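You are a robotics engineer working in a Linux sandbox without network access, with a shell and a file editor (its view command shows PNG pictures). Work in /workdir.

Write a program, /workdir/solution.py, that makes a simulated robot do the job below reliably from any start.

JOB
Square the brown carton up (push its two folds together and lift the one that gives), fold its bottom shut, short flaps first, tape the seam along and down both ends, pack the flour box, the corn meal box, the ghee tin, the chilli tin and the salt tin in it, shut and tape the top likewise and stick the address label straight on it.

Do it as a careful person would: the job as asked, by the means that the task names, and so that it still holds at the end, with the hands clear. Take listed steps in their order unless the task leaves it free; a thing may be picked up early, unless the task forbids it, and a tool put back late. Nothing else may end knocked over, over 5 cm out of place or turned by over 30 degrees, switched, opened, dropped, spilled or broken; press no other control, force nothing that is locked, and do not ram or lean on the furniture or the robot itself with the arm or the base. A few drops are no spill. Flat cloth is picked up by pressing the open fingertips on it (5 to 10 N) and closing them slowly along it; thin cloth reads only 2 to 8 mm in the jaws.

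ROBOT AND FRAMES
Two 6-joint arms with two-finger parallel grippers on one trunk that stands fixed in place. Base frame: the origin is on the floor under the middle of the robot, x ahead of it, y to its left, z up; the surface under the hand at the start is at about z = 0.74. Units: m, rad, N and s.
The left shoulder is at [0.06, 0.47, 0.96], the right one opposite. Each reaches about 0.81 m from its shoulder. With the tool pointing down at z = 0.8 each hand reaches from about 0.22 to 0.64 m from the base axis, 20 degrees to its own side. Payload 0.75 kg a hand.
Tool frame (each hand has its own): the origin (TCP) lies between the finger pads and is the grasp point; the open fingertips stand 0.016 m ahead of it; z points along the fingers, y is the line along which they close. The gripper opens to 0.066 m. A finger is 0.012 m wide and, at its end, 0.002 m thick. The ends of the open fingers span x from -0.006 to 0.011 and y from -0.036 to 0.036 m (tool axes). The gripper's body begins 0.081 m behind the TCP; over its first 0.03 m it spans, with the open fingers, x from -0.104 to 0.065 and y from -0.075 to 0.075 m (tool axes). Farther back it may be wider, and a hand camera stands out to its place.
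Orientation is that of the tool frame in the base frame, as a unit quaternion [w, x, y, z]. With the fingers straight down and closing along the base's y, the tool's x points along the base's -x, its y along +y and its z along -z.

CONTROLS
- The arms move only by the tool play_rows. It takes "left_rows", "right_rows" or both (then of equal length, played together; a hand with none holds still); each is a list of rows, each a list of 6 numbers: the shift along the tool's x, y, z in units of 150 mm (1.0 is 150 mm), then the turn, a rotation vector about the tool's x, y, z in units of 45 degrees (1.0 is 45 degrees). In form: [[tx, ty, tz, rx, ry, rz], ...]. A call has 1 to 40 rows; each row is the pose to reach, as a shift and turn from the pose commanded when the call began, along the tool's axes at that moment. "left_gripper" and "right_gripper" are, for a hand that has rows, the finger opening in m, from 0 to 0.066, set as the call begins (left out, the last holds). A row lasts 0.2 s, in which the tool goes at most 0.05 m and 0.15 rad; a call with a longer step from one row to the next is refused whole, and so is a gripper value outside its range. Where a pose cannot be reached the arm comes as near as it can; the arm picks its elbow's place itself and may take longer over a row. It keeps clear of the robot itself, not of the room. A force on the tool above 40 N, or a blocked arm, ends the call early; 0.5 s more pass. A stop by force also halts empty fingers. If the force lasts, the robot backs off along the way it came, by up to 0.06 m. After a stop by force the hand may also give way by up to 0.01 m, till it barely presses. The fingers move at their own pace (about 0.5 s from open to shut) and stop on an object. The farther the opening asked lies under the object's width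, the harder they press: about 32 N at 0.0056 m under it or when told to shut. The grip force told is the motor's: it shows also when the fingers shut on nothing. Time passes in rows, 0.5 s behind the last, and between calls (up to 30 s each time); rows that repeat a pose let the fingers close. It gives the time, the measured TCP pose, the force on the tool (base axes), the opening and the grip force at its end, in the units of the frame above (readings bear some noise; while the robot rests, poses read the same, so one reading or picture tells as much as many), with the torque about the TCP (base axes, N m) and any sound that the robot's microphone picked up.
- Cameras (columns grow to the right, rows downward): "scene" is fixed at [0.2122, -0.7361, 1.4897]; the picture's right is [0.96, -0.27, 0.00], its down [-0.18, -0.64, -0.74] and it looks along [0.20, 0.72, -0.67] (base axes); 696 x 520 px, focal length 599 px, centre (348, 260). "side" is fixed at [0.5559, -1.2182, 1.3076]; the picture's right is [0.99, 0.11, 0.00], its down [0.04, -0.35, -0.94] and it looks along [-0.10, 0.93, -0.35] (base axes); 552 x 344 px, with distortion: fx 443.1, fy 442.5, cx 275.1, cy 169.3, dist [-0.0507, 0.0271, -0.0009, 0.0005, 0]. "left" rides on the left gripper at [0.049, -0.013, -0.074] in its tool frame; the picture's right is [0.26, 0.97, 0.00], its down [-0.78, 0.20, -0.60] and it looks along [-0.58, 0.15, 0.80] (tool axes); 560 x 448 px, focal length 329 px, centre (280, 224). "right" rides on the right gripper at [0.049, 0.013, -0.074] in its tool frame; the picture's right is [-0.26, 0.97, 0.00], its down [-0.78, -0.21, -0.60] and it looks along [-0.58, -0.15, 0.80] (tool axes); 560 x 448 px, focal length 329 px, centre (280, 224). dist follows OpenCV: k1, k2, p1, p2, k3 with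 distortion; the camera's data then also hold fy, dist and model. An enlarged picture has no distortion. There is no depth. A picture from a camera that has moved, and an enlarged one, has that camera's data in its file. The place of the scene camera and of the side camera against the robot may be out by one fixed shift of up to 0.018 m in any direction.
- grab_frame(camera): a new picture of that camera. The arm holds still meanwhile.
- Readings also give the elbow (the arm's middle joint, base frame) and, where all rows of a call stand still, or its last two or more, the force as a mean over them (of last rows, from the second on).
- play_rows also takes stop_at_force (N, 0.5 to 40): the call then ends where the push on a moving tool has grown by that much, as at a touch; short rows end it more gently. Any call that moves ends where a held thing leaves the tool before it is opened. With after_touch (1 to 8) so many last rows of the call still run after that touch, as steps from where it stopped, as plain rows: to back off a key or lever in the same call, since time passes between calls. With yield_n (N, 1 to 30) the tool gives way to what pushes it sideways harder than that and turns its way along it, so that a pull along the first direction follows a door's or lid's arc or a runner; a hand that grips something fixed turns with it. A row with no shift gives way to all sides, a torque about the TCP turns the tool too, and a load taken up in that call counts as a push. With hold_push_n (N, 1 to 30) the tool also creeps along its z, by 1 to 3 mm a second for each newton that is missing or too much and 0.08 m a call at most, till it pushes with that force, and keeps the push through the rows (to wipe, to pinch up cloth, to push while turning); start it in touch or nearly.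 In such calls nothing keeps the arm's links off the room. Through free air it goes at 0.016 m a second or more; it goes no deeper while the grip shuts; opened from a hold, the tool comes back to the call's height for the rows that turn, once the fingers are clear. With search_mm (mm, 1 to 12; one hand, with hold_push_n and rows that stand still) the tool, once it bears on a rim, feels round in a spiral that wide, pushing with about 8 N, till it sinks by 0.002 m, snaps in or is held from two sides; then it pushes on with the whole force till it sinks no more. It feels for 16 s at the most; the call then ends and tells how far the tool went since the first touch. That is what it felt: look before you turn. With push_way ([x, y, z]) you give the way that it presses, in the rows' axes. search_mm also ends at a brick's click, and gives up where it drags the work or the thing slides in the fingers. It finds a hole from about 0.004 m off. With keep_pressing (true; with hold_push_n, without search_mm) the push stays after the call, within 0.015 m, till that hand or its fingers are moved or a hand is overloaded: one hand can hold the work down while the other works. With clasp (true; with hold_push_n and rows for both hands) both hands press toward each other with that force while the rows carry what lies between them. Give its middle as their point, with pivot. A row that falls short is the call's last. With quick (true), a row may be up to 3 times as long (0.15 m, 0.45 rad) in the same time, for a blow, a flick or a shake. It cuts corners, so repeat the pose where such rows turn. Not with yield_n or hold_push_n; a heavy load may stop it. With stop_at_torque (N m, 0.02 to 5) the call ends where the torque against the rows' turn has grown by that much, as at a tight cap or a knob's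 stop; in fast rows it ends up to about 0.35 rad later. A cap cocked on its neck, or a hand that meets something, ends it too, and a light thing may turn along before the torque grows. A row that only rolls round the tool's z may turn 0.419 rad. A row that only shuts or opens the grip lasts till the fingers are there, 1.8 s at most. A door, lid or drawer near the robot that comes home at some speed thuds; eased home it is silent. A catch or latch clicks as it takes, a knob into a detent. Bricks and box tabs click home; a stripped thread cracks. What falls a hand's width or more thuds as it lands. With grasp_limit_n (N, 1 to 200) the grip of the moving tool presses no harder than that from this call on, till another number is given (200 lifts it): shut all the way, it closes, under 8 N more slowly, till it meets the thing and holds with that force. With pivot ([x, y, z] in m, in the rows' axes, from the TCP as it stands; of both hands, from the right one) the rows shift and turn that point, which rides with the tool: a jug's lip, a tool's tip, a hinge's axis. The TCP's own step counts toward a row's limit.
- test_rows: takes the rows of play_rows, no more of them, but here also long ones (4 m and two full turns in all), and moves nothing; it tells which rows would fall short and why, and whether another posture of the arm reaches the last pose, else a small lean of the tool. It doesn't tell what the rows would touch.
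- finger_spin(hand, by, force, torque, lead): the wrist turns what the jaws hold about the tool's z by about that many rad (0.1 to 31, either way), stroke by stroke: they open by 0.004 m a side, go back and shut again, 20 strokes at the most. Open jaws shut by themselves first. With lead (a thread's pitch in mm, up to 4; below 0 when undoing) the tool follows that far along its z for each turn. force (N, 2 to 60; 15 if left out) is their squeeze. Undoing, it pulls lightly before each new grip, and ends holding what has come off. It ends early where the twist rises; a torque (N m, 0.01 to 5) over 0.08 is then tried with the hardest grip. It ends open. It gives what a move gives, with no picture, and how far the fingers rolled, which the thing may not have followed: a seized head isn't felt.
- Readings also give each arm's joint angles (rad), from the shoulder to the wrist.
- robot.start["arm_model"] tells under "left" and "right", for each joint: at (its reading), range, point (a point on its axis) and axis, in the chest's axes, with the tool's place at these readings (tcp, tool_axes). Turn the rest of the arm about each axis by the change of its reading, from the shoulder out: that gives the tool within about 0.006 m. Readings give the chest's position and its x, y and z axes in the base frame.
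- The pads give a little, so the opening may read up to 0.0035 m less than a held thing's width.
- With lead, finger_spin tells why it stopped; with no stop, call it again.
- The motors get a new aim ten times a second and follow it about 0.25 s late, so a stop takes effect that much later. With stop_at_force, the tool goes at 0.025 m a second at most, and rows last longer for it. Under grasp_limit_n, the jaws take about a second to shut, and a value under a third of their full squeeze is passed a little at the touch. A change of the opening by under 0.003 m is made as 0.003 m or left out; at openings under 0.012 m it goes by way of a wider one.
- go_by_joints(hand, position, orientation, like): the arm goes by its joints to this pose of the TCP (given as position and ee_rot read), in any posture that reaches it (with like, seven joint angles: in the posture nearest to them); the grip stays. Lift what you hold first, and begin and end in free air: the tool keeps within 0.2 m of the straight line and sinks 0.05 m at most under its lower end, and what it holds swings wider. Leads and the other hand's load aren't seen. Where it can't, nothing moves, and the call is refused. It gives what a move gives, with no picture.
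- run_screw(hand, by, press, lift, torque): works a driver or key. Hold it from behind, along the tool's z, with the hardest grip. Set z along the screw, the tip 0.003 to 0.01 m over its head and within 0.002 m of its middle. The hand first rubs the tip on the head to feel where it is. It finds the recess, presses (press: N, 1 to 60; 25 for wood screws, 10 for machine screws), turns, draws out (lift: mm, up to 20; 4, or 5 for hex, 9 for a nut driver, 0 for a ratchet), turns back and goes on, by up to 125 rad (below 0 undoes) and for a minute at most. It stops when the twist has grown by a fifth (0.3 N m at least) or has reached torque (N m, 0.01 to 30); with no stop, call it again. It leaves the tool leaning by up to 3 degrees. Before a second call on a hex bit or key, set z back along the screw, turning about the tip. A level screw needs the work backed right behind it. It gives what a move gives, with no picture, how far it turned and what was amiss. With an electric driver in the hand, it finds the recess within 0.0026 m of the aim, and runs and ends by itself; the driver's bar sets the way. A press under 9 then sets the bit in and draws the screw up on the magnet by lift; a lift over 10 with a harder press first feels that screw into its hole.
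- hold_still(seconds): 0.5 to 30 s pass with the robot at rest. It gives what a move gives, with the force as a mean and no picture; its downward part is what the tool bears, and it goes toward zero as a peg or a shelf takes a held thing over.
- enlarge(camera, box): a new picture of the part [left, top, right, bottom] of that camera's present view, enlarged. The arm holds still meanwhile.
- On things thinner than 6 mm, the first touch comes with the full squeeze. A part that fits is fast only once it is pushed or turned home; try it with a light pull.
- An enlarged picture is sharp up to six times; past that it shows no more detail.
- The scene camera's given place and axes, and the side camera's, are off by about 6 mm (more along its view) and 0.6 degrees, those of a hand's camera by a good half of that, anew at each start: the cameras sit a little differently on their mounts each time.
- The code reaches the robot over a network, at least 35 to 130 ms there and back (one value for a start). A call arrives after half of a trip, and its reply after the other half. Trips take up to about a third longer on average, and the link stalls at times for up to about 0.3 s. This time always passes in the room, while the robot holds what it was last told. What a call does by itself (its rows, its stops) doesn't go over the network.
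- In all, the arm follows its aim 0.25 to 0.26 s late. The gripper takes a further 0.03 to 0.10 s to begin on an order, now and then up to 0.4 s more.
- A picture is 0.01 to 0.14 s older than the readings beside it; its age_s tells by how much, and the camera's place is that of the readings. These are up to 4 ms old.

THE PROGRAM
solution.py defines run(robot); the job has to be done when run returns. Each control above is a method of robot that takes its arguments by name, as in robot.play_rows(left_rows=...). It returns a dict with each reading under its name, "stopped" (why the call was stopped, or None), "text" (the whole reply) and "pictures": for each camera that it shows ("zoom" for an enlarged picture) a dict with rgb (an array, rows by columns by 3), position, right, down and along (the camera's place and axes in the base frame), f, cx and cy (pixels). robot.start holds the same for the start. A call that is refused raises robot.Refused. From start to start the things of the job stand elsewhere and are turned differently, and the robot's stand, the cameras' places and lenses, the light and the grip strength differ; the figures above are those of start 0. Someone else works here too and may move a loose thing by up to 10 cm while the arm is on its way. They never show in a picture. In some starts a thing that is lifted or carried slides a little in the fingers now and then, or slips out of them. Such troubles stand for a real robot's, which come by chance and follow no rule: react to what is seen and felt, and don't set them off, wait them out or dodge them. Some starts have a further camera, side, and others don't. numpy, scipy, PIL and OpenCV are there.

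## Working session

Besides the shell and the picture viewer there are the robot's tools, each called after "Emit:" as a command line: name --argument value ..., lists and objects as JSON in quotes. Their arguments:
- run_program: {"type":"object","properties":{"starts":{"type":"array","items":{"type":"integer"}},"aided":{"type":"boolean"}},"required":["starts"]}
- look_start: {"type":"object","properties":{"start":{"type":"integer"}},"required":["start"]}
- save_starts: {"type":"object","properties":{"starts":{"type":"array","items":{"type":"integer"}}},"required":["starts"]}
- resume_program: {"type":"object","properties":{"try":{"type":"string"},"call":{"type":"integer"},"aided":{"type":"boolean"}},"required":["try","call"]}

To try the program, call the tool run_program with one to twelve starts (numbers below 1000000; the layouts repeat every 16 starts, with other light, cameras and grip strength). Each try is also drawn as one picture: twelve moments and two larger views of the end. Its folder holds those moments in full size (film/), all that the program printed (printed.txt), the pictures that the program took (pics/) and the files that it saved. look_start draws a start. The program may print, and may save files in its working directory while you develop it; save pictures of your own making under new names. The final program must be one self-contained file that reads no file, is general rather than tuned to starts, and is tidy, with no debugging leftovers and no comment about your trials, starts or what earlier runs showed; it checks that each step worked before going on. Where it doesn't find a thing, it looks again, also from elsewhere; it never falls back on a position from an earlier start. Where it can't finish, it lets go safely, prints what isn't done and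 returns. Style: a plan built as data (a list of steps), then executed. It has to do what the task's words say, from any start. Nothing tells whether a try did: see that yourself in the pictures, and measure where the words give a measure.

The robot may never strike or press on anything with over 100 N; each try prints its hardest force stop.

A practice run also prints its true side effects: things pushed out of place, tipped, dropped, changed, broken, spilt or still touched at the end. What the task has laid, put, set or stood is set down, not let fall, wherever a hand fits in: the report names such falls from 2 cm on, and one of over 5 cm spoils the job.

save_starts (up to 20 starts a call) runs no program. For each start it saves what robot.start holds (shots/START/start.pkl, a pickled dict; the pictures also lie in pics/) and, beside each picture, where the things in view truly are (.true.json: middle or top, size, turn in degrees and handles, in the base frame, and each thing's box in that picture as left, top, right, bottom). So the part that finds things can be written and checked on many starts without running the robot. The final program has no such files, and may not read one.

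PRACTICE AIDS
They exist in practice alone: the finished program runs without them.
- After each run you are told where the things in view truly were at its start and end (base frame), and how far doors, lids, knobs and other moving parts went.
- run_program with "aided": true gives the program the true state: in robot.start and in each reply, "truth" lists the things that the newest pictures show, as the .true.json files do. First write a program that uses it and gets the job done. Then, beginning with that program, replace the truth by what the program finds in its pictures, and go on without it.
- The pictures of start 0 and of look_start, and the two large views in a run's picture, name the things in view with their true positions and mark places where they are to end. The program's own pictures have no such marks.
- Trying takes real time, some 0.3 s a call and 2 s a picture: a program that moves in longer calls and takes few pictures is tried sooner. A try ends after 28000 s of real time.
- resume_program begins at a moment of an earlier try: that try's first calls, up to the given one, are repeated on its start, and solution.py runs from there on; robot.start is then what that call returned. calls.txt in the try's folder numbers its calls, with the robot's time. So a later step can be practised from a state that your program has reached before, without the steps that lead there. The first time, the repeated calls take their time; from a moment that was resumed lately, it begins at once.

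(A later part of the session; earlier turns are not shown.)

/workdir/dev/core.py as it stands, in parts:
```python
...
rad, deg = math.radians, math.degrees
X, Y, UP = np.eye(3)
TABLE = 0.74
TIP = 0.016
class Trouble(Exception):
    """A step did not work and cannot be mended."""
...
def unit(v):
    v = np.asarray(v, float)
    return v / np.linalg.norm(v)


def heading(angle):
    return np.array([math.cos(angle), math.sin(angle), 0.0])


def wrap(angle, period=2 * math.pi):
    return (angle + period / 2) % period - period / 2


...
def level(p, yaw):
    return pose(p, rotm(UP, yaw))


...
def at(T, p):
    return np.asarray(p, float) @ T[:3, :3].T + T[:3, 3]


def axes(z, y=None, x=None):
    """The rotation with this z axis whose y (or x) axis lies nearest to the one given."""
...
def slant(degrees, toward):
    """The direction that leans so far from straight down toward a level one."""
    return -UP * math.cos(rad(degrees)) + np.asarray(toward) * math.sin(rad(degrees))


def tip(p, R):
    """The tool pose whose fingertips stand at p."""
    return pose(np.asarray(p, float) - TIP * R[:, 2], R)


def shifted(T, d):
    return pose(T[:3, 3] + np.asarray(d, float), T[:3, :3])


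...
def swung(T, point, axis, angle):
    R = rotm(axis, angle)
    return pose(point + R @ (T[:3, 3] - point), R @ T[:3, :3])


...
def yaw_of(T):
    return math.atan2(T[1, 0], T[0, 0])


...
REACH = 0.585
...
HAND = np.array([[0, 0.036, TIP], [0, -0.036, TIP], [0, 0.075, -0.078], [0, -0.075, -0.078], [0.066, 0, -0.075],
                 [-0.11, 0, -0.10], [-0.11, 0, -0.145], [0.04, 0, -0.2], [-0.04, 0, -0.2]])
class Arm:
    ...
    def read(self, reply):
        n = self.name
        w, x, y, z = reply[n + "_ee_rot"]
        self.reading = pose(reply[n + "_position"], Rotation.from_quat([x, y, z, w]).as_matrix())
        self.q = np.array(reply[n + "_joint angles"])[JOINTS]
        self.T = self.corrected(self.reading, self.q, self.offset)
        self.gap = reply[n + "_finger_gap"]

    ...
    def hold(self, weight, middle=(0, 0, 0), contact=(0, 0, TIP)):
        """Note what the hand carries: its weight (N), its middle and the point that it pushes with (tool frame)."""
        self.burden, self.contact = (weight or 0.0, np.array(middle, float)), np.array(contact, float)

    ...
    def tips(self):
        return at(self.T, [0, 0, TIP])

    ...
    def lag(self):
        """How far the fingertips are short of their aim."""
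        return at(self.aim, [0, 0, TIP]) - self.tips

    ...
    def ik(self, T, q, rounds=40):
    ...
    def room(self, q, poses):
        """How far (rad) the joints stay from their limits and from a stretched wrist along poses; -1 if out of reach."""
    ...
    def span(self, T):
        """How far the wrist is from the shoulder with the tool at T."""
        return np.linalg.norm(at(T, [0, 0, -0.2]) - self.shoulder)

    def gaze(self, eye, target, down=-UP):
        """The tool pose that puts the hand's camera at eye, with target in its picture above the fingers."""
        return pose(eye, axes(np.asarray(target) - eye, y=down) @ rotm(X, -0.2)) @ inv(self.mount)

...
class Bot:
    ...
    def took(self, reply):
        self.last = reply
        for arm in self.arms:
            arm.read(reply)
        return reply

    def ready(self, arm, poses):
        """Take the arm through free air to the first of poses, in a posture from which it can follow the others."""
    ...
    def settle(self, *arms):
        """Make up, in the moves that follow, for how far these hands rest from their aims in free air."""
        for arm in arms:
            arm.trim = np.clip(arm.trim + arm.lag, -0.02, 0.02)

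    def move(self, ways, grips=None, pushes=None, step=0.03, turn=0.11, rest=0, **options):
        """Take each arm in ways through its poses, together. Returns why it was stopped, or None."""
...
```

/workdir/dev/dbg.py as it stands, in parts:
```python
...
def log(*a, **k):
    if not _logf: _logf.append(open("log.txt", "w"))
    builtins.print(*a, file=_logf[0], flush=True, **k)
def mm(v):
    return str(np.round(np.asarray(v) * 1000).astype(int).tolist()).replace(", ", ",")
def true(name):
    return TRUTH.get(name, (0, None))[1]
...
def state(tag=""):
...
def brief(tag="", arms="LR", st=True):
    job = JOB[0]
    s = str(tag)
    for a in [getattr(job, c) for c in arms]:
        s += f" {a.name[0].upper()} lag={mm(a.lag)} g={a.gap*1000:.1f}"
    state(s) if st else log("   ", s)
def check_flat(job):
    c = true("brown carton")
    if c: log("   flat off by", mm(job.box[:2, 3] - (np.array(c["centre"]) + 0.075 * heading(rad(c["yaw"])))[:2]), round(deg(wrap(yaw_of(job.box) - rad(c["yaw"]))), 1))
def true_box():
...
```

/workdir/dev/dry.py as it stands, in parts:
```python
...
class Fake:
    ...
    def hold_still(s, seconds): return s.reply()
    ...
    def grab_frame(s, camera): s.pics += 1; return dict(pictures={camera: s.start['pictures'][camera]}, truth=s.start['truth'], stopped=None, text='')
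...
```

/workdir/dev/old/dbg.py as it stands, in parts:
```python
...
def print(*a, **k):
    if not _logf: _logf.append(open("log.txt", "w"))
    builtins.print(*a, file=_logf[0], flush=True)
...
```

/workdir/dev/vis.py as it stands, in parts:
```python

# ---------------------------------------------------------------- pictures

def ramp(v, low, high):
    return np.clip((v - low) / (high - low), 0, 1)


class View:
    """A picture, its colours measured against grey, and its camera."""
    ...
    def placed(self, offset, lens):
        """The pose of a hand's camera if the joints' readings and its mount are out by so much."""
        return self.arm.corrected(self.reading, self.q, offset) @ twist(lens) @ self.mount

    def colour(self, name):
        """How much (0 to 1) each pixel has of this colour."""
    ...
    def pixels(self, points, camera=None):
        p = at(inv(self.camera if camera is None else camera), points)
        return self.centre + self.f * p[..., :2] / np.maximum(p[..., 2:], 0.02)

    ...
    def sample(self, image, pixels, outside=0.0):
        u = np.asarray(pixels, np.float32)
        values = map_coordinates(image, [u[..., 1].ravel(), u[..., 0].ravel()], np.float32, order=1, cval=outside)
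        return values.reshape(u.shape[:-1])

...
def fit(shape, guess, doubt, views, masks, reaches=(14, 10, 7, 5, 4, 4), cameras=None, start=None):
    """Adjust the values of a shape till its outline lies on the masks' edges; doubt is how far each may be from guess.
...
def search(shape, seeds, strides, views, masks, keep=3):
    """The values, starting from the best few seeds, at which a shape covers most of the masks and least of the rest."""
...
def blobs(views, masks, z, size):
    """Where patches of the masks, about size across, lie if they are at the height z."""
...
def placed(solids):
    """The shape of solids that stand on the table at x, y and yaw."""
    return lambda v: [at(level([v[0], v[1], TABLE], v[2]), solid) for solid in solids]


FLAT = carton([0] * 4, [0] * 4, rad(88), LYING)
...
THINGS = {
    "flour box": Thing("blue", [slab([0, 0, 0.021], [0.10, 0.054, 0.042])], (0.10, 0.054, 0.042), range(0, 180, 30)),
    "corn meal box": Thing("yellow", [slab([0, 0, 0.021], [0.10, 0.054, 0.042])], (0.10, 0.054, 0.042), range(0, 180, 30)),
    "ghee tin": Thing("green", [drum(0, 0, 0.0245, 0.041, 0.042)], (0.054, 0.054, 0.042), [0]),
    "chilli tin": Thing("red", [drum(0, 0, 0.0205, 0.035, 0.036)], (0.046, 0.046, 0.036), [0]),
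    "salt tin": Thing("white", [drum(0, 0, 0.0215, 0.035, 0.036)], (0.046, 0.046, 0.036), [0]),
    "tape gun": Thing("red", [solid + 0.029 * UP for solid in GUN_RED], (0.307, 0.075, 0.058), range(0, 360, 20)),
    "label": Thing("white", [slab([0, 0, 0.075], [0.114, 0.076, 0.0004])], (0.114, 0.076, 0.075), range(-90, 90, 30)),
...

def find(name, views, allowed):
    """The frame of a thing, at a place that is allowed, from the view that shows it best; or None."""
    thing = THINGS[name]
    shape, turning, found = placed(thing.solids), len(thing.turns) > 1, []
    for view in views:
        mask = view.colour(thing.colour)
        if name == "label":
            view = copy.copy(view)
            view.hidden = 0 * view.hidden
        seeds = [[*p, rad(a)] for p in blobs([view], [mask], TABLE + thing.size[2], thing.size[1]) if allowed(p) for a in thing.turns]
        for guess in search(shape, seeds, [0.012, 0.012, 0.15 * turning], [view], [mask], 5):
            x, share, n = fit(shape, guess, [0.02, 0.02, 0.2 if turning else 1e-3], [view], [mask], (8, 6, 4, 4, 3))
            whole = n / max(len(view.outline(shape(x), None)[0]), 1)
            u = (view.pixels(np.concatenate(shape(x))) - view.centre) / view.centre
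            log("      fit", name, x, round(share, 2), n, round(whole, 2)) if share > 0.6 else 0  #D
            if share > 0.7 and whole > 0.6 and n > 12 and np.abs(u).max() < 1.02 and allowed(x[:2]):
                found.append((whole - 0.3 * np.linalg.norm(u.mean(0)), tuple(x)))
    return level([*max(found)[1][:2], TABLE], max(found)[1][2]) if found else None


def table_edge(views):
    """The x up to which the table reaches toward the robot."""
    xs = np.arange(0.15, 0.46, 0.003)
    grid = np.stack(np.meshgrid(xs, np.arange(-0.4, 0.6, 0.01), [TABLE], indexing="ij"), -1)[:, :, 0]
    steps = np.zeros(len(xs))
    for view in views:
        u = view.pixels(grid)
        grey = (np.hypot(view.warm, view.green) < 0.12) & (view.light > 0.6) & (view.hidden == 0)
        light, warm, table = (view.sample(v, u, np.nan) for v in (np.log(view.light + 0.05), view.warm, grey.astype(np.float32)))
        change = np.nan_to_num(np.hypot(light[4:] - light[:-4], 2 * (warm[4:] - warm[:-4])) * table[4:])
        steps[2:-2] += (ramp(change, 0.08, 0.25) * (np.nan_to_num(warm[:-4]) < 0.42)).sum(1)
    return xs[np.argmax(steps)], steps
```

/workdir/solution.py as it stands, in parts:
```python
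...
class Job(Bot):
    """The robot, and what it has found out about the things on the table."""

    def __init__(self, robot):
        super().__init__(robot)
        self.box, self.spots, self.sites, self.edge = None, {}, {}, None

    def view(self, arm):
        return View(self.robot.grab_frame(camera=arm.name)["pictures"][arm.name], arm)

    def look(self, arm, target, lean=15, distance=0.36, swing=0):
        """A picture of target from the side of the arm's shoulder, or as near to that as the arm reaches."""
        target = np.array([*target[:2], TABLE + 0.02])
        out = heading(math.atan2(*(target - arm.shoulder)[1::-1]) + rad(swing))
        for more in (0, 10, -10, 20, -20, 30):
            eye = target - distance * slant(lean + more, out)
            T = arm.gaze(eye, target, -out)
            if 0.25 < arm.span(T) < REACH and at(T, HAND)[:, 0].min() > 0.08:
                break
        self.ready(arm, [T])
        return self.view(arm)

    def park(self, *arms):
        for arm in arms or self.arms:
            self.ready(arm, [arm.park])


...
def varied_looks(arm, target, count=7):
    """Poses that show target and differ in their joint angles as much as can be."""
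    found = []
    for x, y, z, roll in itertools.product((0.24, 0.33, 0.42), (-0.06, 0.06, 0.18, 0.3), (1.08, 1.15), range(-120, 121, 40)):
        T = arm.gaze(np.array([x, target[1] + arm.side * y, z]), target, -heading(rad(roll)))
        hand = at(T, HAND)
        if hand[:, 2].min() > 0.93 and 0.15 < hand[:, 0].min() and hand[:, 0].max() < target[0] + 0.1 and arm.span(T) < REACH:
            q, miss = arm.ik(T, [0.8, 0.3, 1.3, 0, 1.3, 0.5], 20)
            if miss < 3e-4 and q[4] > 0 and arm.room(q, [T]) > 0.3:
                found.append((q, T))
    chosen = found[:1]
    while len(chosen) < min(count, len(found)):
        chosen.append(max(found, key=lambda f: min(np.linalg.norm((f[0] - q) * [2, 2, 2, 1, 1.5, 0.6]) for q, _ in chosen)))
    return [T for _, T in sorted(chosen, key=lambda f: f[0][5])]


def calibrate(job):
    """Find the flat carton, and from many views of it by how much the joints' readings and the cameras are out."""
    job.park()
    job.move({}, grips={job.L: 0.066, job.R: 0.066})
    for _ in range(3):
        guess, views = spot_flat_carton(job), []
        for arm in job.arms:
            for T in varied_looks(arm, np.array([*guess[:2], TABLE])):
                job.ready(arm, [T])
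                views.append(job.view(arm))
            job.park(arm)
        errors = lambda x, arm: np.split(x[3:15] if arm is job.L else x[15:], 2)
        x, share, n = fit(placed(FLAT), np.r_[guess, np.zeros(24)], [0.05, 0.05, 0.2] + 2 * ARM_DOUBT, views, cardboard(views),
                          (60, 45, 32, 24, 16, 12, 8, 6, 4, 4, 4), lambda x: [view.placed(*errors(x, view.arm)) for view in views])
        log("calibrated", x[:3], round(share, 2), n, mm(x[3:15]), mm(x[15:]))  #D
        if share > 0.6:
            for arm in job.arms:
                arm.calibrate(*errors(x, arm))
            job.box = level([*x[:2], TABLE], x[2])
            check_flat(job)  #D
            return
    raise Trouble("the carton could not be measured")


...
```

```bash
cd /workdir/dev/old && for f in e10.py e11.py e24.py e25.py e27.py r5.py r6.py r7.py r8.py; do echo "#### $f"; cat $f; done | cut -c1-260
```

```text
#### e10.py
def main(b):
    sync(b)
    rng = np.random.default_rng(1)
    D = []
    cur = {}
    for i in range(70):
        W = {}
        for n, s in (("left", 1), ("right", -1)):
            a = b.arms[n]
            while True:
                if i % 5 == 0:
                    p = [rng.uniform(0.32, 0.55), s * rng.uniform(0.1, 0.4), rng.uniform(0.98, 1.1)]
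                    R = Rot.from_rotvec(rng.uniform(-0.6, 0.6, 3)).as_matrix() @ axes(-UP, y=[0, 1, 0])
                    T = pose(p, R)
                else:
                    T = pose(cur[n][:3, 3] + rng.uniform(-0.05, 0.05, 3), Rot.from_rotvec(rng.uniform(-0.25, 0.25, 3)).as_matrix() @ cur[n][:3, :3])
                q, e = a.kin.ik(T, a.q)
                if e < 2e-4 and abs(q[4]) > 0.35 and q[2] > 0.35 and np.abs(q - a.q).max() < 1.5: break
            W[n] = T
            if i % 5 == 0: cur[n] = T
        q0 = {n: a.q.copy() for n, a in b.arms.items()}
        b.move(left=W["left"], right=W["right"], step=0.02, turn=0.1, rest=1)
        for n, a in b.arms.items():
            # the model's own offset cancels: IK of the command against IK of the reading
            D.append((n, q0[n], a.kin.ik(a.cmd, a.q)[0], a.kin.ik(a.T, a.q)[0], a.q.copy(), a.F.copy(), a.M.copy(), a.cmd.copy(), a.T.copy(), b.last["stopped"]))
    pickle.dump(D, open("id.pkl", "wb"))
#### e11.py
def main(b):
    sync(b); L, R = b.L, b.R
    o, ex, ey = tframe(b); c = o + 0.078 * UP
    clasp_turn(b, c, -ex, np.array([0.42, 0.05, 0.74 + 0.1275]), Y, math.pi / 2, 0.905, swing=-20, spot=(-0.004, 0.035), tilt=3)
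    state(b); print(truth(b))
    both(b, [0.42, 0.05, 0.87], 0.25)
#### e24.py
RESUME = 53
def main(b):
    b.took(b.robot.hold_still(seconds=0.5))
    B = box_frame(b, rad(150))
    splay2(b, B, 0.1025, "long", -125)
    B = box_frame(b, rad(150))
    splay2(b, B, 0.099, "short", -102)
    b.move({b.R: b.R.park, b.L: b.L.park})
    B = box_frame(b, rad(150))
    for name, s, y, lean, al in (("flour box", -0.043, 0.034, 15, 0.01), ("corn meal box", -0.043, -0.034, 15, 0.01), ("ghee tin", 0.068, 0, 0, 0), ("chilli tin", 0.035, 0.04, 0, 0), ("salt tin", 0.035, -0.04, 0, 0)):
        print("==", name); pack(b, B, name, s, y, lean, al)
        B = box_frame(b, rad(150))
    b.move({b.L: b.L.park}); both(b, at(B, 0.1 * UP), 0.2)
#### e25.py
RESUME = 53
def main(b):
    for a in b.arms: a.trim = np.zeros(3)
    b.took(b.robot.hold_still(seconds=0.5))
    B = box_frame(b, rad(150))
    splay2(b, B, 0.1025, "long", -102)
    B = box_frame(b, rad(150))
    splay2(b, B, 0.099, "short", -102)
    b.move({b.R: b.R.park, b.L: b.L.park})
    for a in (("ghee tin", -0.058, 0.031, 0.0072, -40, 15), ("chilli tin", -0.058, -0.035, 0.0072, 40, 15), ("salt tin", -0.008, 0, 0.0072, 0, 15), ("flour box", 0.053, 0, 0.0072, 90, 0), ("corn meal box", 0.053, 0, 0.0492, 90, 0)):
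        print("==", a[0]); pack(b, *a)
    b.move({b.L: b.L.park}); both(b, at(B, 0.1 * UP), 0.2)
#### e27.py
RESUME = 66
def main(b):
    b.took(b.robot.hold_still(seconds=0.5))
    shift_box(b, box_frame(b, rad(150)), level([0.375, 0.0, TABLE], rad(154)))
    b.move({b.L: b.L.park})
    tape(b, level([0.506, -0.176, 0.769], rad(3)), 0.105)
    B = box_frame(b, rad(150))
    T = look_pose("left", at(B, [0.26, -0.05, 0.26]), at(B, [0.08, 0, 0.08]), -UP)
    b.ready(b.L, [T]); snap(b, "left"); both(b, at(B, 0.08 * UP), 0.15)
#### r5.py
exec(open('r3.py').read().split('for c in')[0]); exec(open('s2.py').read())
H=grip_on_gun(47,-0.038)
path=[(-0.145,0.03,10),(-0.135,-0.06,2),(-0.125,-0.06,2),(-0.125,0,5),(-0.118,0.022,12),(-0.04,0.016,12),(0.03,0.016,20),(0.10,0.016,32),(0.128,0.01,48),(0.126,-0.004,58),(0.12,-0.065,58),(0.14,-0.06,40),(0.145,0.04,22)]
for top in (0.179,0.105):
  for c in ([0.35,0.02],[0.37,0.01],[0.39,0.0],[0.41,-0.01],[0.39,0.04],[0.39,-0.03]):
    out=f'{top} {c}'
    for az in (135,140,145,150,155,160):
        B=level([*c,TABLE],rad(az)); Ts=[gun_at(B,s,top+z,p)@H for s,z,p in path]
        best=max([(R.room(q,Ts),tuple(q)) for q in R.postures(Ts[0])] or [(-2,())])
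        w=[wd(R,T) for T in Ts]
        out+=f' | {az}: {best[0]:.2f} {max(w[:4]):.3f} {max(w[7:]):.3f}'
    print(out)
#### r6.py
exec(open('r3.py').read().split('for c in')[0]); exec(open('s2.py').read())
H=grip_on_gun(47,-0.038)
for pn in (58,45):
  path=[(-0.15,-0.03,2),(-0.125,-0.06,2),(-0.125,-0.004,6),(-0.122,0.012,14),(-0.112,0.02,20),(-0.04,0.016,20),(0.10,0.016,30),(0.128,0.01,pn-8),(0.126,-0.004,pn),(0.12,-0.065,pn),(0.14,-0.06,pn-10),(0.145,0.04,22)]
  for top in (0.179,0.105):
    print('phi',pn,'top',top)
    for y in (-0.03,0,0.03,0.06):
        out=f'y {y:5}'
        for x in (0.33,0.35,0.37,0.39,0.41,0.43):
            sc=[(max(wd(R,gun_at(level([x,y,TABLE],rad(az)),s,top+z,p)@H) for s,z,p in path),az) for az in range(130,175)]
            w,az=min(sc); out+=f' | {x}: {w:.3f} {az}'
        print(out)
#### r7.py
exec(open('off.py').read()); exec(open('s2.py').read())
def wd(a,T): return np.linalg.norm(at(T,[0,0,-0.2])-[0.06,0.47*a.side,0.96])
H=grip_on_gun(46,-0.038)
for top in (0.105,0.1788):
  for c,az in (([0.375,0],154),([0.36,0.0],154),([0.41,-0.01],154),([0.34,0.05],154),([0.375,0],145)):
    B=level([*c,TABLE],rad(az))
    for p0,p1 in ((2,58),(-8,58),(-8,68)):
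        Ts=[gun_at(B,s,top+z,p)@H for s,z,p in ((-0.15,0.05,10),(-0.14,-0.06,p0),(-0.12,-0.06,p0),(-0.11,0.02,15),(0.1,0.016,30),(0.125,0,p1),(0.11,-0.065,p1),(0.12,-0.065,40))]
        best=max([(R.room(q,Ts),tuple(q)) for q in R.postures(Ts[0])] or [(-2,())])
        print(top,c,az,p0,p1,round(best[0],2),np.round([wd(R,T) for T in Ts],2))
#### r8.py
exec(open('off.py').read())
B=level([0.36,0.01,TABLE],rad(153)); top=0.105
def P(way): return [(round(float(R.room(q,way)),2),np.round(q,1).tolist()) for q in R.postures(way[0])]
for k in (-1,1):
    print('y',k)
    for c,a in (((0.438,-0.37),26),((0.422,-0.469),23),((0.428,-0.421),-10),((0.644,-0.371),-6),((0.62,-0.43),-22),((0.475,-0.31),0)):
        F=level([*c,0.815],rad(a)); H=tip([-0.047,0,0],axes(slant(52,X),y=k*UP))
        print('  pinch',c,P([F@H,shifted(F@H,0.16*UP)]))
    for d in (1,-1):
      for s0 in (0,0.02):
        for lean in (35,48):
            far=d*(s0+0.057)
            hand=lambda a,z=0: B@tip([far-d*0.104*math.cos(rad(a)),0.034,top+0.104*math.sin(rad(a))+z],axes(slant(lean,d*X),y=k*UP))
            print('  lay',d,s0,lean,P([hand(50,0.03),hand(25),hand(0),shifted(hand(0,0.02),-0.02*d*B[:3,0])]))
```

```bash
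cd /workdir/dev && python3 - <<'E'
s=open('vis.py').read()
a=s.index('def table_edge(')
s=s[:a]+'''def table_edge(views, out, span, along, unseen):
    """How far along out the table reaches: the longest straight step in colour within span, or unseen if none shows."""
    ds = np.arange(*span, 0.003)
    grid = ds[:, None, None] * out + np.arange(*along, 0.01)[:, None] * np.abs(np.cross(out, UP)) + TABLE * UP
    steps = np.zeros(len(ds))
    for view in views:
        u = view.pixels(grid)
        grey = (np.hypot(view.warm, view.green) < 0.12) & (view.light > 0.6) & (view.hidden == 0)
        light, warm, table = (view.sample(v, u, np.nan) for v in (np.log(view.light + 0.05), view.warm, grey.astype(np.float32)))
        change = np.nan_to_num(np.hypot(light[4:] - light[:-4], 2 * (warm[4:] - warm[:-4])) * table[:-4])
        steps[2:-2] += (ramp(change, 0.08, 0.25) * (np.nan_to_num(warm[4:]) < 0.42)).sum(1)
    log("   edge", ds[np.argmax(steps)], steps.max(), np.median(steps))  #D
    return ds[np.argmax(steps)] if steps.max() > 40 + 5 * np.median(steps) else unseen
'''
s=s.replace('''def find(name, views, allowed):
    """The frame of a thing, at a place that is allowed, from the view that shows it best; or None."""
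    thing = THINGS[name]
    shape, turning, found = placed(thing.solids), len(thing.turns) > 1, []
    for view in views:
        mask = view.colour(thing.colour)
        if name == "label":
            view = copy.copy(view)
            view.hidden = 0 * view.hidden
''','''def seen_as(name, view):
    """The view and the mask in which a thing shows; the label's feeder is dark but hides nothing."""
    if name == "label":
        view = copy.copy(view)
        view.hidden = 0 * view.hidden
    return view, view.colour(THINGS[name].colour)


def track(name, view, F):
    """The frame of a thing that is thought to be at F, or None if it isn't there."""
    thing, (view, mask) = THINGS[name], seen_as(name, view)
    shape = placed([solid + (F[2, 3] - TABLE) * UP for solid in thing.solids])
    doubt = [0.01, 0.01, 0.05 if len(thing.turns) > 1 else 1e-3]
    x, share, n = fit(shape, [*F[:2, 3], yaw_of(F)], doubt, [view], [mask], (24, 16, 10, 7, 5, 5))
    log("      track", name, mm(x[:2] - F[:2, 3]), round(deg(x[2] - yaw_of(F)), 1), round(share, 2), n, "view", view.n)  #D
    return level([*x[:2], F[2, 3]], x[2]) if share > 0.55 and n > 15 else None


def find(name, views, allowed):
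    """The frame of a thing, at a place that is allowed, from the view that shows it best; or None."""
    thing = THINGS[name]
    shape, turning, found = placed(thing.solids), len(thing.turns) > 1, []
    for view, mask in (seen_as(name, view) for view in views):
''')
s=s.replace('''            log("      fit", name, x, round(share, 2), n, round(whole, 2)) if share > 0.6 else 0  #D
''','')
open('vis.py','w').write(s)
E
cat > j0.py <<'E'


# ---------------------------------------------------------------- finding things

GOODS = ("flour box", "corn meal box", "ghee tin", "chilli tin", "salt tin")
ARM_DOUBT = [0.012, 0.012, 0.015, 0.03, 0.03, 0.05] + [0.006] * 3 + [0.002] * 3
PLATFORM = 0.17


class Job(Bot):
    """The robot, and what it has found out about the things on the table."""

    def __init__(self, robot):
        super().__init__(robot)
        self.box, self.spots, self.sites, self.upright = None, {}, {}, False
        self.near = self.far = self.left = None

    def view(self, arm):
        return View(self.robot.grab_frame(camera=arm.name)["pictures"][arm.name], arm)

    def aim_at(self, arm, target, lean=15, distance=0.36, swing=0):
        """The pose for a picture of target from the side of the arm's shoulder, or as near to that as the arm reaches."""
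        target = np.array([*target[:2], TABLE + 0.02])
        out = heading(math.atan2(*(target - arm.shoulder)[1::-1]) + rad(swing))
        for more in (0, 10, -10, 20, -20, 30):
            T = arm.gaze(target - distance * slant(lean + more, out), target, -out)
            if 0.25 < arm.span(T) < REACH and at(T, HAND)[:, 0].min() > 0.08:
                break
        return T

    def look(self, arm, target, *how):
        self.ready(arm, [self.aim_at(arm, target, *how)])
        return self.view(arm)

    def park(self, *arms):
        for arm in arms or self.arms:
            self.ready(arm, [arm.park])

    def wait(self, seconds):
        self.took(self.robot.hold_still(seconds=seconds))


def cardboard(views):
    return [view.colour("brown") * (1 - view.colour("orange")) for view in views]


def spot_flat_carton(job, attempt):
    """Roughly where the flat carton lies, give or take a half turn."""
    views = []
    for arm in job.arms:
        views.append(job.look(arm, [0.42, 0.06 + 0.12 * attempt * arm.side], 25, 0.42))
        job.park(arm)
    masks = cardboard(views)
    seeds = [[*p, a] for p in blobs(views, masks, TABLE, 0.3) for a in np.radians(range(0, 180, 15))]
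    return search(placed([FLAT.reshape(-1, 3)]), seeds, [0.02, 0.02, 0.1], views, masks)[:1]


def varied_looks(arm, target, count=7):
    """Poses that show target and differ in their joint angles as much as can be."""
    found = []
    for x, y, z, roll in itertools.product((0.24, 0.33, 0.42), (-0.06, 0.06, 0.18, 0.3), (1.08, 1.15), range(-120, 121, 40)):
        T = arm.gaze(np.array([x, target[1] + arm.side * y, z]), target, -heading(rad(roll)))
        hand = at(T, HAND)
        if hand[:, 2].min() > 0.93 and 0.15 < hand[:, 0].min() and hand[:, 0].max() < target[0] + 0.1 and arm.span(T) < REACH:
            q, miss = arm.ik(T, [0.8, 0.3, 1.3, 0, 1.3, 0.5], 20)
            if miss < 3e-4 and q[4] > 0 and arm.room(q, [T]) > 0.3:
                found.append((q, T))
    chosen = found[:1]
    while len(chosen) < min(count, len(found)):
        chosen.append(max(found, key=lambda f: min(np.linalg.norm((f[0] - q) * [2, 2, 2, 1, 1.5, 0.6]) for q, _ in chosen)))
    return [T for _, T in sorted(chosen, key=lambda f: f[0][5])]


def calibrate(job):
    """Find the flat carton, and from many views of it by how much the joints' readings and the cameras are out."""
    job.park()
    job.move({}, grips={job.L: 0.066, job.R: 0.066})
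    errors = lambda x, arm: np.split(x[3:15] if arm is job.L else x[15:], 2)
    for attempt in range(3):
        for guess in spot_flat_carton(job, attempt):
            views = []
            for arm in job.arms:
                for T in varied_looks(arm, np.array([*guess[:2], TABLE])):
                    job.ready(arm, [T])
                    views.append(job.view(arm))
                job.park(arm)
            masks, cameras = cardboard(views), lambda x: [view.placed(*errors(x, view.arm)) for view in views]
            x, share, n = max((fit(placed(FLAT), np.r_[guess - [0, 0, half], np.zeros(24)], [0.05, 0.05, 0.2] + 2 * ARM_DOUBT, views, masks,
                                   (60, 45, 32, 24, 16, 12, 8, 6, 4, 4, 4), cameras) for half in (0, math.pi)), key=lambda f: f[1])
            log("   calibrated", x[:3], round(share, 2), n, mm(x[3:15]), mm(x[15:]))  #D
            if share > 0.7:
                for arm in job.arms:
                    arm.calibrate(*errors(x, arm))
                for view, camera in zip(views, cameras(x)):
                    view.camera = camera
                job.box = level([*x[:2], TABLE], x[2])
                check_flat(job)  #D
                job.near = -table_edge(views, -X, (-0.46, -0.15), (-0.4, 0.6), -PLATFORM)
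                job.far = max(job.near + 0.36, at(job.box, FLAT)[..., 0].max())
                return
    raise Trouble("the carton could not be found and measured")


def may_lie(job, name):
    """A test of whether a thing may be at a place, given where the others are."""
    def test(p):
        others = [F for other, F in job.spots.items() if other != name and F[2, 3] == TABLE]
        side = p[1] > -0.05 if name in GOODS else p[1] < (job.spots["tape gun"][1, 3] - 0.05 if name == "label" else 0)
        return side and p[0] > job.near - 0.02 and all(np.linalg.norm(p - F[:2, 3]) > 0.04 for F in others)
    return test


def seek(job, name, views=()):
    """Find a thing: in the views at hand, else where it was seen last, else all over its side of the table."""
    arm = job.L if name in GOODS else job.R
    targets = [[x, y] for y in ((0.3, 0.5, 0.12) if arm is job.L else (-0.2, -0.4)) for x in (0.3, 0.46, 0.62)]
    looks = [(job.spots[name][:2, 3], 15, 0.34, swing) for swing in (0, 45) if name in job.spots]
    looks += [(target, lean, 0.38, swing) for lean, swing in ((20, 0), (30, -30 * arm.side)) for target in targets]
    F = find(name, views, may_lie(job, name))
    while F is None and looks:
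        F = find(name, [job.look(arm, *looks.pop(0))], may_lie(job, name))
    if F is None:
        raise Trouble(f"the {name} was not found")
    job.spots[name] = F
    check_spot(job, name)  #D
    return F


def survey(job):
    """Find the goods, the tape gun, the label and the table's left edge."""
    views = [job.look(job.L, [job.near + x, y], 20, 0.38) for x, y in ((0.12, 0.28), (0.12, 0.5), (0.35, 0.5), (0.35, 0.28))]
    job.left = table_edge(views, Y, (0.5, 0.85), (job.near, job.near + 0.4), 0.56)
    for name in GOODS:
        seek(job, name, views)
    job.park(job.L)
    views = [job.look(job.R, [job.near + 0.25, y], 20, 0.38) for y in (-0.2, -0.38)]
    for name in ("tape gun", "label"):
        seek(job, name, views)
    job.park(job.R)


def measure(job, shape, guess, doubt, height):
    """Look at the carton with both hands and fit shape to it; the first three values are its x, y and yaw."""
    guess = np.array(guess, float)
    for attempt in range(3):
        views, middle = [], np.array([*guess[:2], TABLE + height / 2])
        for arm in job.arms:
            eye = [max(middle[0] - 0.1, 0.24) + 0.03 * attempt, middle[1] + arm.side * 0.27, TABLE + 0.33 + 0.4 * height]
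            job.ready(arm, [arm.gaze(np.array(eye), middle)])
            views.append(job.view(arm))
        masks, start = cardboard(views), guess
        for _ in range(2):
            x, share, n = fit(shape, start, doubt, views, masks, (30, 22, 16, 12, 8, 6, 5, 5))
            log("   measure", mm(x[:2]), np.degrees(x[2:]).round(1), round(share, 2), n, "views", views[0].n)  #D
            if share > 0.55 and n > 60:
                job.box = level([*x[:2], TABLE], x[2])
                return x
            seeds = [np.r_[guess[:2] + d, guess[2] + a, guess[3:]] for d in itertools.product((-0.08, 0, 0.08), repeat=2) for a in (-0.4, 0, 0.4)]
            start = search(shape, seeds, [0.02, 0.02, 0.1] + [0] * (len(guess) - 3), views, masks)[0]
        guess = start
    raise Trouble("the carton could not be measured")


def values_of(F):
    return [*F[:2, 3], yaw_of(F)]


def measure_flat(job):
    """Find the flat carton again."""
    measure(job, placed(FLAT), values_of(job.box), [0.03, 0.03, 0.15], 0)
    check_flat(job)  #D
    return job.box
E
cat >> dbg.py <<'E'
def check_spot(job, name):
    t = true({"tape gun": "red tape gun", "label": "address label"}.get(name, name)); F = job.spots[name]
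    if t: log("   spot", name, mm(F[:2, 3]), "off", mm(F[:2, 3] - t["centre"][:2]), "" if "tin" in name else round(deg(wrap(yaw_of(F) - rad(t["yaw"]) - (name != "tape gun") * math.pi / 2, math.pi)), 1))
def check_box(job):
    B = true_box()
    if B is not None: log("   box off by", mm(job.box[:2, 3] - B[:2, 3]), round(deg(wrap(yaw_of(job.box) - yaw_of(B), math.pi)), 1))
    state()
E
cat > j1.py <<'E'


# ---------------------------------------------------------------- room to work

BOX_DISCS = [(x, 0, 0.036, 0.042) for x in (-0.027, 0, 0.027)]
DISCS = {
    "flour box": BOX_DISCS, "corn meal box": BOX_DISCS,
    "ghee tin": [(0, 0, 0.027, 0.042)], "chilli tin": [(0, 0, 0.023, 0.036)], "salt tin": [(0, 0, 0.023, 0.036)],
    "tape gun": [(0.035, 0.009, 0.056, 0.058), (0.1, -0.03, 0.025, 0.058), (0.14, -0.05, 0.018, 0.058)]
    + [(x, -0.017, 0.015, 0.046) for x in np.arange(-0.145, -0.02, 0.02)],
    "label": [(0.026, 0, 0.08, 0.078), (-0.03, 0, 0.048, 0.078)],
}
FINGERS = np.array([[x, s * y, z] for s in (-1, 1) for x, y, z in ((0, 0.036, TIP), (0.011, 0.038, 0), (-0.011, 0.038, 0),
                                                                   (0.018, 0.044, -0.025), (-0.018, 0.044, -0.025), (0, 0.055, -0.05))])


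def discs(job, names):
    """These things as upright discs: x, y, radius and top."""
    return np.array([[*at(job.spots[name], [x, y, 0])[:2], r, TABLE + top] for name in names for x, y, r, top in DISCS[name]] + [[9, 9, 0, 0]])


def clearance(points, obstacles):
    beside = np.linalg.norm(points[..., None, :2] - obstacles[:, :2], axis=-1) - obstacles[:, 2]
    return np.maximum(beside, points[..., None, 2] - obstacles[:, 3]).min((-1, -2))


def rim_points(long, wide, z=0.0):
    """Points round a rectangle."""
    ts = np.linspace(-0.5, 0.5, 9)
    return np.array([[long * a, wide * b, z] for t in ts for s in (-0.5, 0.5) for a, b in ((t, s), (s, t))])


def hand_points(poses):
    return np.concatenate([at(T, np.vstack([FINGERS, HAND[2:]])) for T in poses])


Work = collections.namedtuple("Work", "left right outline support")


def margins(job, work, frames):
    """By how much, at each of these frames, the work stays in reach, on the table and clear of gun, label and robot."""
    frames = np.array(frames)
    world = lambda p: np.einsum("nij,pj->npi", frames[:, :3, :3], np.array(p)) + frames[:, None, :3, 3]
    outline = world(work.outline)
    points = np.concatenate([outline, world(hand_points(work.left + work.right))], 1)
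    reach = [REACH - np.linalg.norm(world([at(T, [0, 0, -0.2]) for T in poses]) - arm.shoulder, axis=2).max(1)
             for arm, poses in zip(job.arms, (work.left, work.right)) if poses]
    return np.array(reach + [frames[:, 0, 3] - job.near - work.support, job.far + 0.01 - outline[..., 0].max(1),
                             np.maximum(points[..., 0] - PLATFORM, points[..., 2] - 0.84).min(1) - 0.005,
                             clearance(points, discs(job, ("tape gun", "label"))) - 0.008])


def site(job, work, yaws, liked):
    """The frame that leaves the work the widest margin and, of those with enough, lies nearest to the one liked."""
    frames = [level([x, y, TABLE], rad(a)) for x in np.arange(job.near + work.support - 0.02, job.far - 0.1, 0.01)
              for y in np.arange(-0.08, 0.22, 0.01) for a in yaws]
    least = np.concatenate([margins(job, work, frames[i:i + 200]).min(0) for i in range(0, len(frames), 200)])
    far = [np.linalg.norm(F[:2, 3] - liked[:2, 3]) + 0.15 * abs(wrap(yaw_of(F) - yaw_of(liked))) for F in frames]
    best = frames[np.argmax(np.minimum(least, 0.012) - 0.05 * np.array(far))]
    log("   site", mm(best[:2, 3]), round(deg(yaw_of(best))), mm(margins(job, work, [best])[:, 0]))  #D
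    return best


# ---------------------------------------------------------------- the goods

def grip_of(name, lean):
    """The tool's pose on one of the goods, whose x axis points to the wrist's side."""
    return tip([0, 0, THINGS[name].size[2] - 0.019], axes(slant(lean, -X), x=X))


def facing(job, name, lean):
    """The frame of one of the goods, turned as far as it looks the same, that leaves the hand most room."""
    F, L = job.spots[name], job.L
    home = math.atan2(*(L.shoulder - F[:3, 3])[1::-1])
    turns = np.radians(range(-90, 91, 15)) if "tin" in name else wrap(yaw_of(F) - home + np.array([0, math.pi]))
    others = discs(job, [other for other in job.spots if other != name])
    if job.upright:
        others = np.vstack([others, [[*p[:2], 0.01, TABLE + 0.15] for p in at(job.box, rim_points(0.33, 0.27))]])

    def merit(turn):
        T = level(F[:3, 3], home + turn) @ grip_of(name, lean)
        return min(clearance(hand_points([T]), others), REACH - L.span(T), 0.015) - 0.005 * abs(turn)

    return level(F[:3, 3], home + max(turns, key=merit))


def within_reach(job, T):
    """T, leant by up to 8 degrees about the fingertips if that brings the wrist within reach."""
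    out = np.cross(UP, T[:3, 3] - job.L.shoulder)
    for lean in (0, 3, 6, 8):
        leant = swung(T, at(T, [0, 0, TIP]), out, -rad(lean))
        if job.L.span(leant) < REACH - 0.005:
            break
    return leant


def above(arm, T, height):
    """T raised by height, and drawn in toward the shoulder as far as the arm needs."""
    T, inward = shifted(T, height * UP), unit((arm.shoulder - T[:3, 3]) * [1, 1, 0])
    while arm.span(T) > REACH:
        T = shifted(T, 0.005 * inward)
    return T


def draw_near(job, name):
    """Slide a thing that is out of the grip's reach toward the shoulder, with the shut fingers on its top."""
    L, F = job.L, job.spots[name]
    out = unit((F[:3, 3] - L.shoulder) * [1, 1, 0])
    T = tip(F[:3, 3] + THINGS[name].size[2] * UP, axes(slant(38, out), x=-out))
    way = np.linalg.norm((F[:3, 3] - L.shoulder)[:2]) - 0.56
    job.ready(L, [shifted(T, 0.08 * UP - 0.06 * out), T, shifted(T, -way * out)])
    job.move({L: shifted(T, 0.02 * UP)}, grips={L: 0})
    job.settle(L)
    job.move({L: T}, pushes={L: -5 * UP}, step=0.008)
    job.move({L: shifted(T, -way * out)}, pushes={L: -5 * UP - 3 * out}, step=0.01)
    job.move({L: shifted(L.aim, 0.08 * UP)}, grips={L: 0.066})
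    job.spots[name] = shifted(F, -way * out)


def pick(job, name, lean):
    """Take one of the goods in the left hand and lift it a little. Returns its frame as it was taken, or None."""
    L, H = job.L, grip_of(name, lean)
    seek(job, name)
    F = facing(job, name, lean)
    if L.span(within_reach(job, F @ H)) > REACH + 0.004:
        return draw_near(job, name)
    T = within_reach(job, F @ H)
    job.ready(L, [above(L, T, 0.15), T])
    job.move({L: above(L, T, 0.05)}, grips={L: 0.066})
    F = track(name, job.view(L), F)
    if F is None:
        job.move({L: above(L, T, 0.15)})
        return None
    job.spots[name], T = F, within_reach(job, F @ H)
    job.settle(L)
    job.move({L: [above(L, T, 0.035), T]}, step=0.012)
    brief("at " + name, "L", False)  #D
    if abs(L.lag[2]) < 0.008:
        job.move({}, grips={L: 0}, rest=5, grasp_limit_n=15)
        brief("shut", "L", False)  #D
        if holds(job, name) and not job.move({L: above(L, F @ H, 0.03)}, step=0.012):
            L.hold(1.2)
            return F
    job.move({}, grips={L: 0.066}, rest=2)
    job.move({L: above(L, T, 0.15)})
    return None


def holds(job, name):
    return abs(job.L.gap - THINGS[name].size[1] + 0.001) < 0.005


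def transfer(job, name, goal, lean, height):
    """Bring one of the goods to the frame goal(), over everything up to this height, and set it down there."""
    L, H = job.L, grip_of(name, lean)
    for _ in range(6):
        F = pick(job, name, lean)
        if F is None:
            continue
        G = goal(F)
        rise = TABLE + height - G[2, 3]
        L.trim = np.zeros(3)
        T = within_reach(job, G @ H)
        stopped = job.move({L: above(L, F @ H, height)}, step=0.02)
        if not stopped:
            job.ready(L, [above(L, T, rise), T])
        if not stopped and holds(job, name):
            job.settle(L)
            stopped = job.move({L: shifted(T, 0.002 * UP)}, step=0.012, rest=1)
        brief("down " + name, "L", False)  #D
        L.hold(None)
        if not stopped and holds(job, name):
            job.move({}, grips={L: min(L.gap + 0.01, 0.066)}, rest=2)
            job.move({L: above(L, T, 0.05)}, step=0.015)
            job.move({L: above(L, T, max(rise, 0.12))})
            job.spots[name] = G
            return
        job.move({L: above(L, L.aim, max(TABLE + 0.2 - L.tips[2], 0.0))}, grips={L: 0.066})
    raise Trouble(f"the {name} could not be picked up and carried")


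def set_aside(job, name, taken, box):
    """Move one of the goods to the nearest spot that is clear of the points taken, of the box and of the others."""
    def goal(F):
        others = discs(job, [other for other in GOODS if other != name])
        size = THINGS[name].size[0] / 2
        spots = np.array([[x, y, TABLE] for x in np.arange(max(job.near + 0.02 + size, 0.27), 0.58, 0.01)
                          for y in np.arange(0.3, job.left - 0.02 - size, 0.01)])
        gaps = np.minimum.reduce([clearance(spots[:, None], others) - size - 0.035,
                                  np.linalg.norm(spots[:, None, :2] - taken[:, :2], axis=2).min(1) - size - 0.025,
                                  np.linalg.norm(spots[:, None, :2] - box[:, :2], axis=2).min(1) - 0.11])
        best = np.argmax(np.minimum(gaps, 0.015) - 0.03 * np.linalg.norm(spots - F[:3, 3], axis=1))
        log("   aside", name, mm(spots[best]), mm(gaps[best]))  #D
        return level(spots[best], yaw_of(F))

    transfer(job, name, goal, 0, 0.065)
E
python3 - <<'E'
import numpy as np
print(np.cross([0,0,1],[1,0,0]))
E
```

```text
[0 1 0]
```

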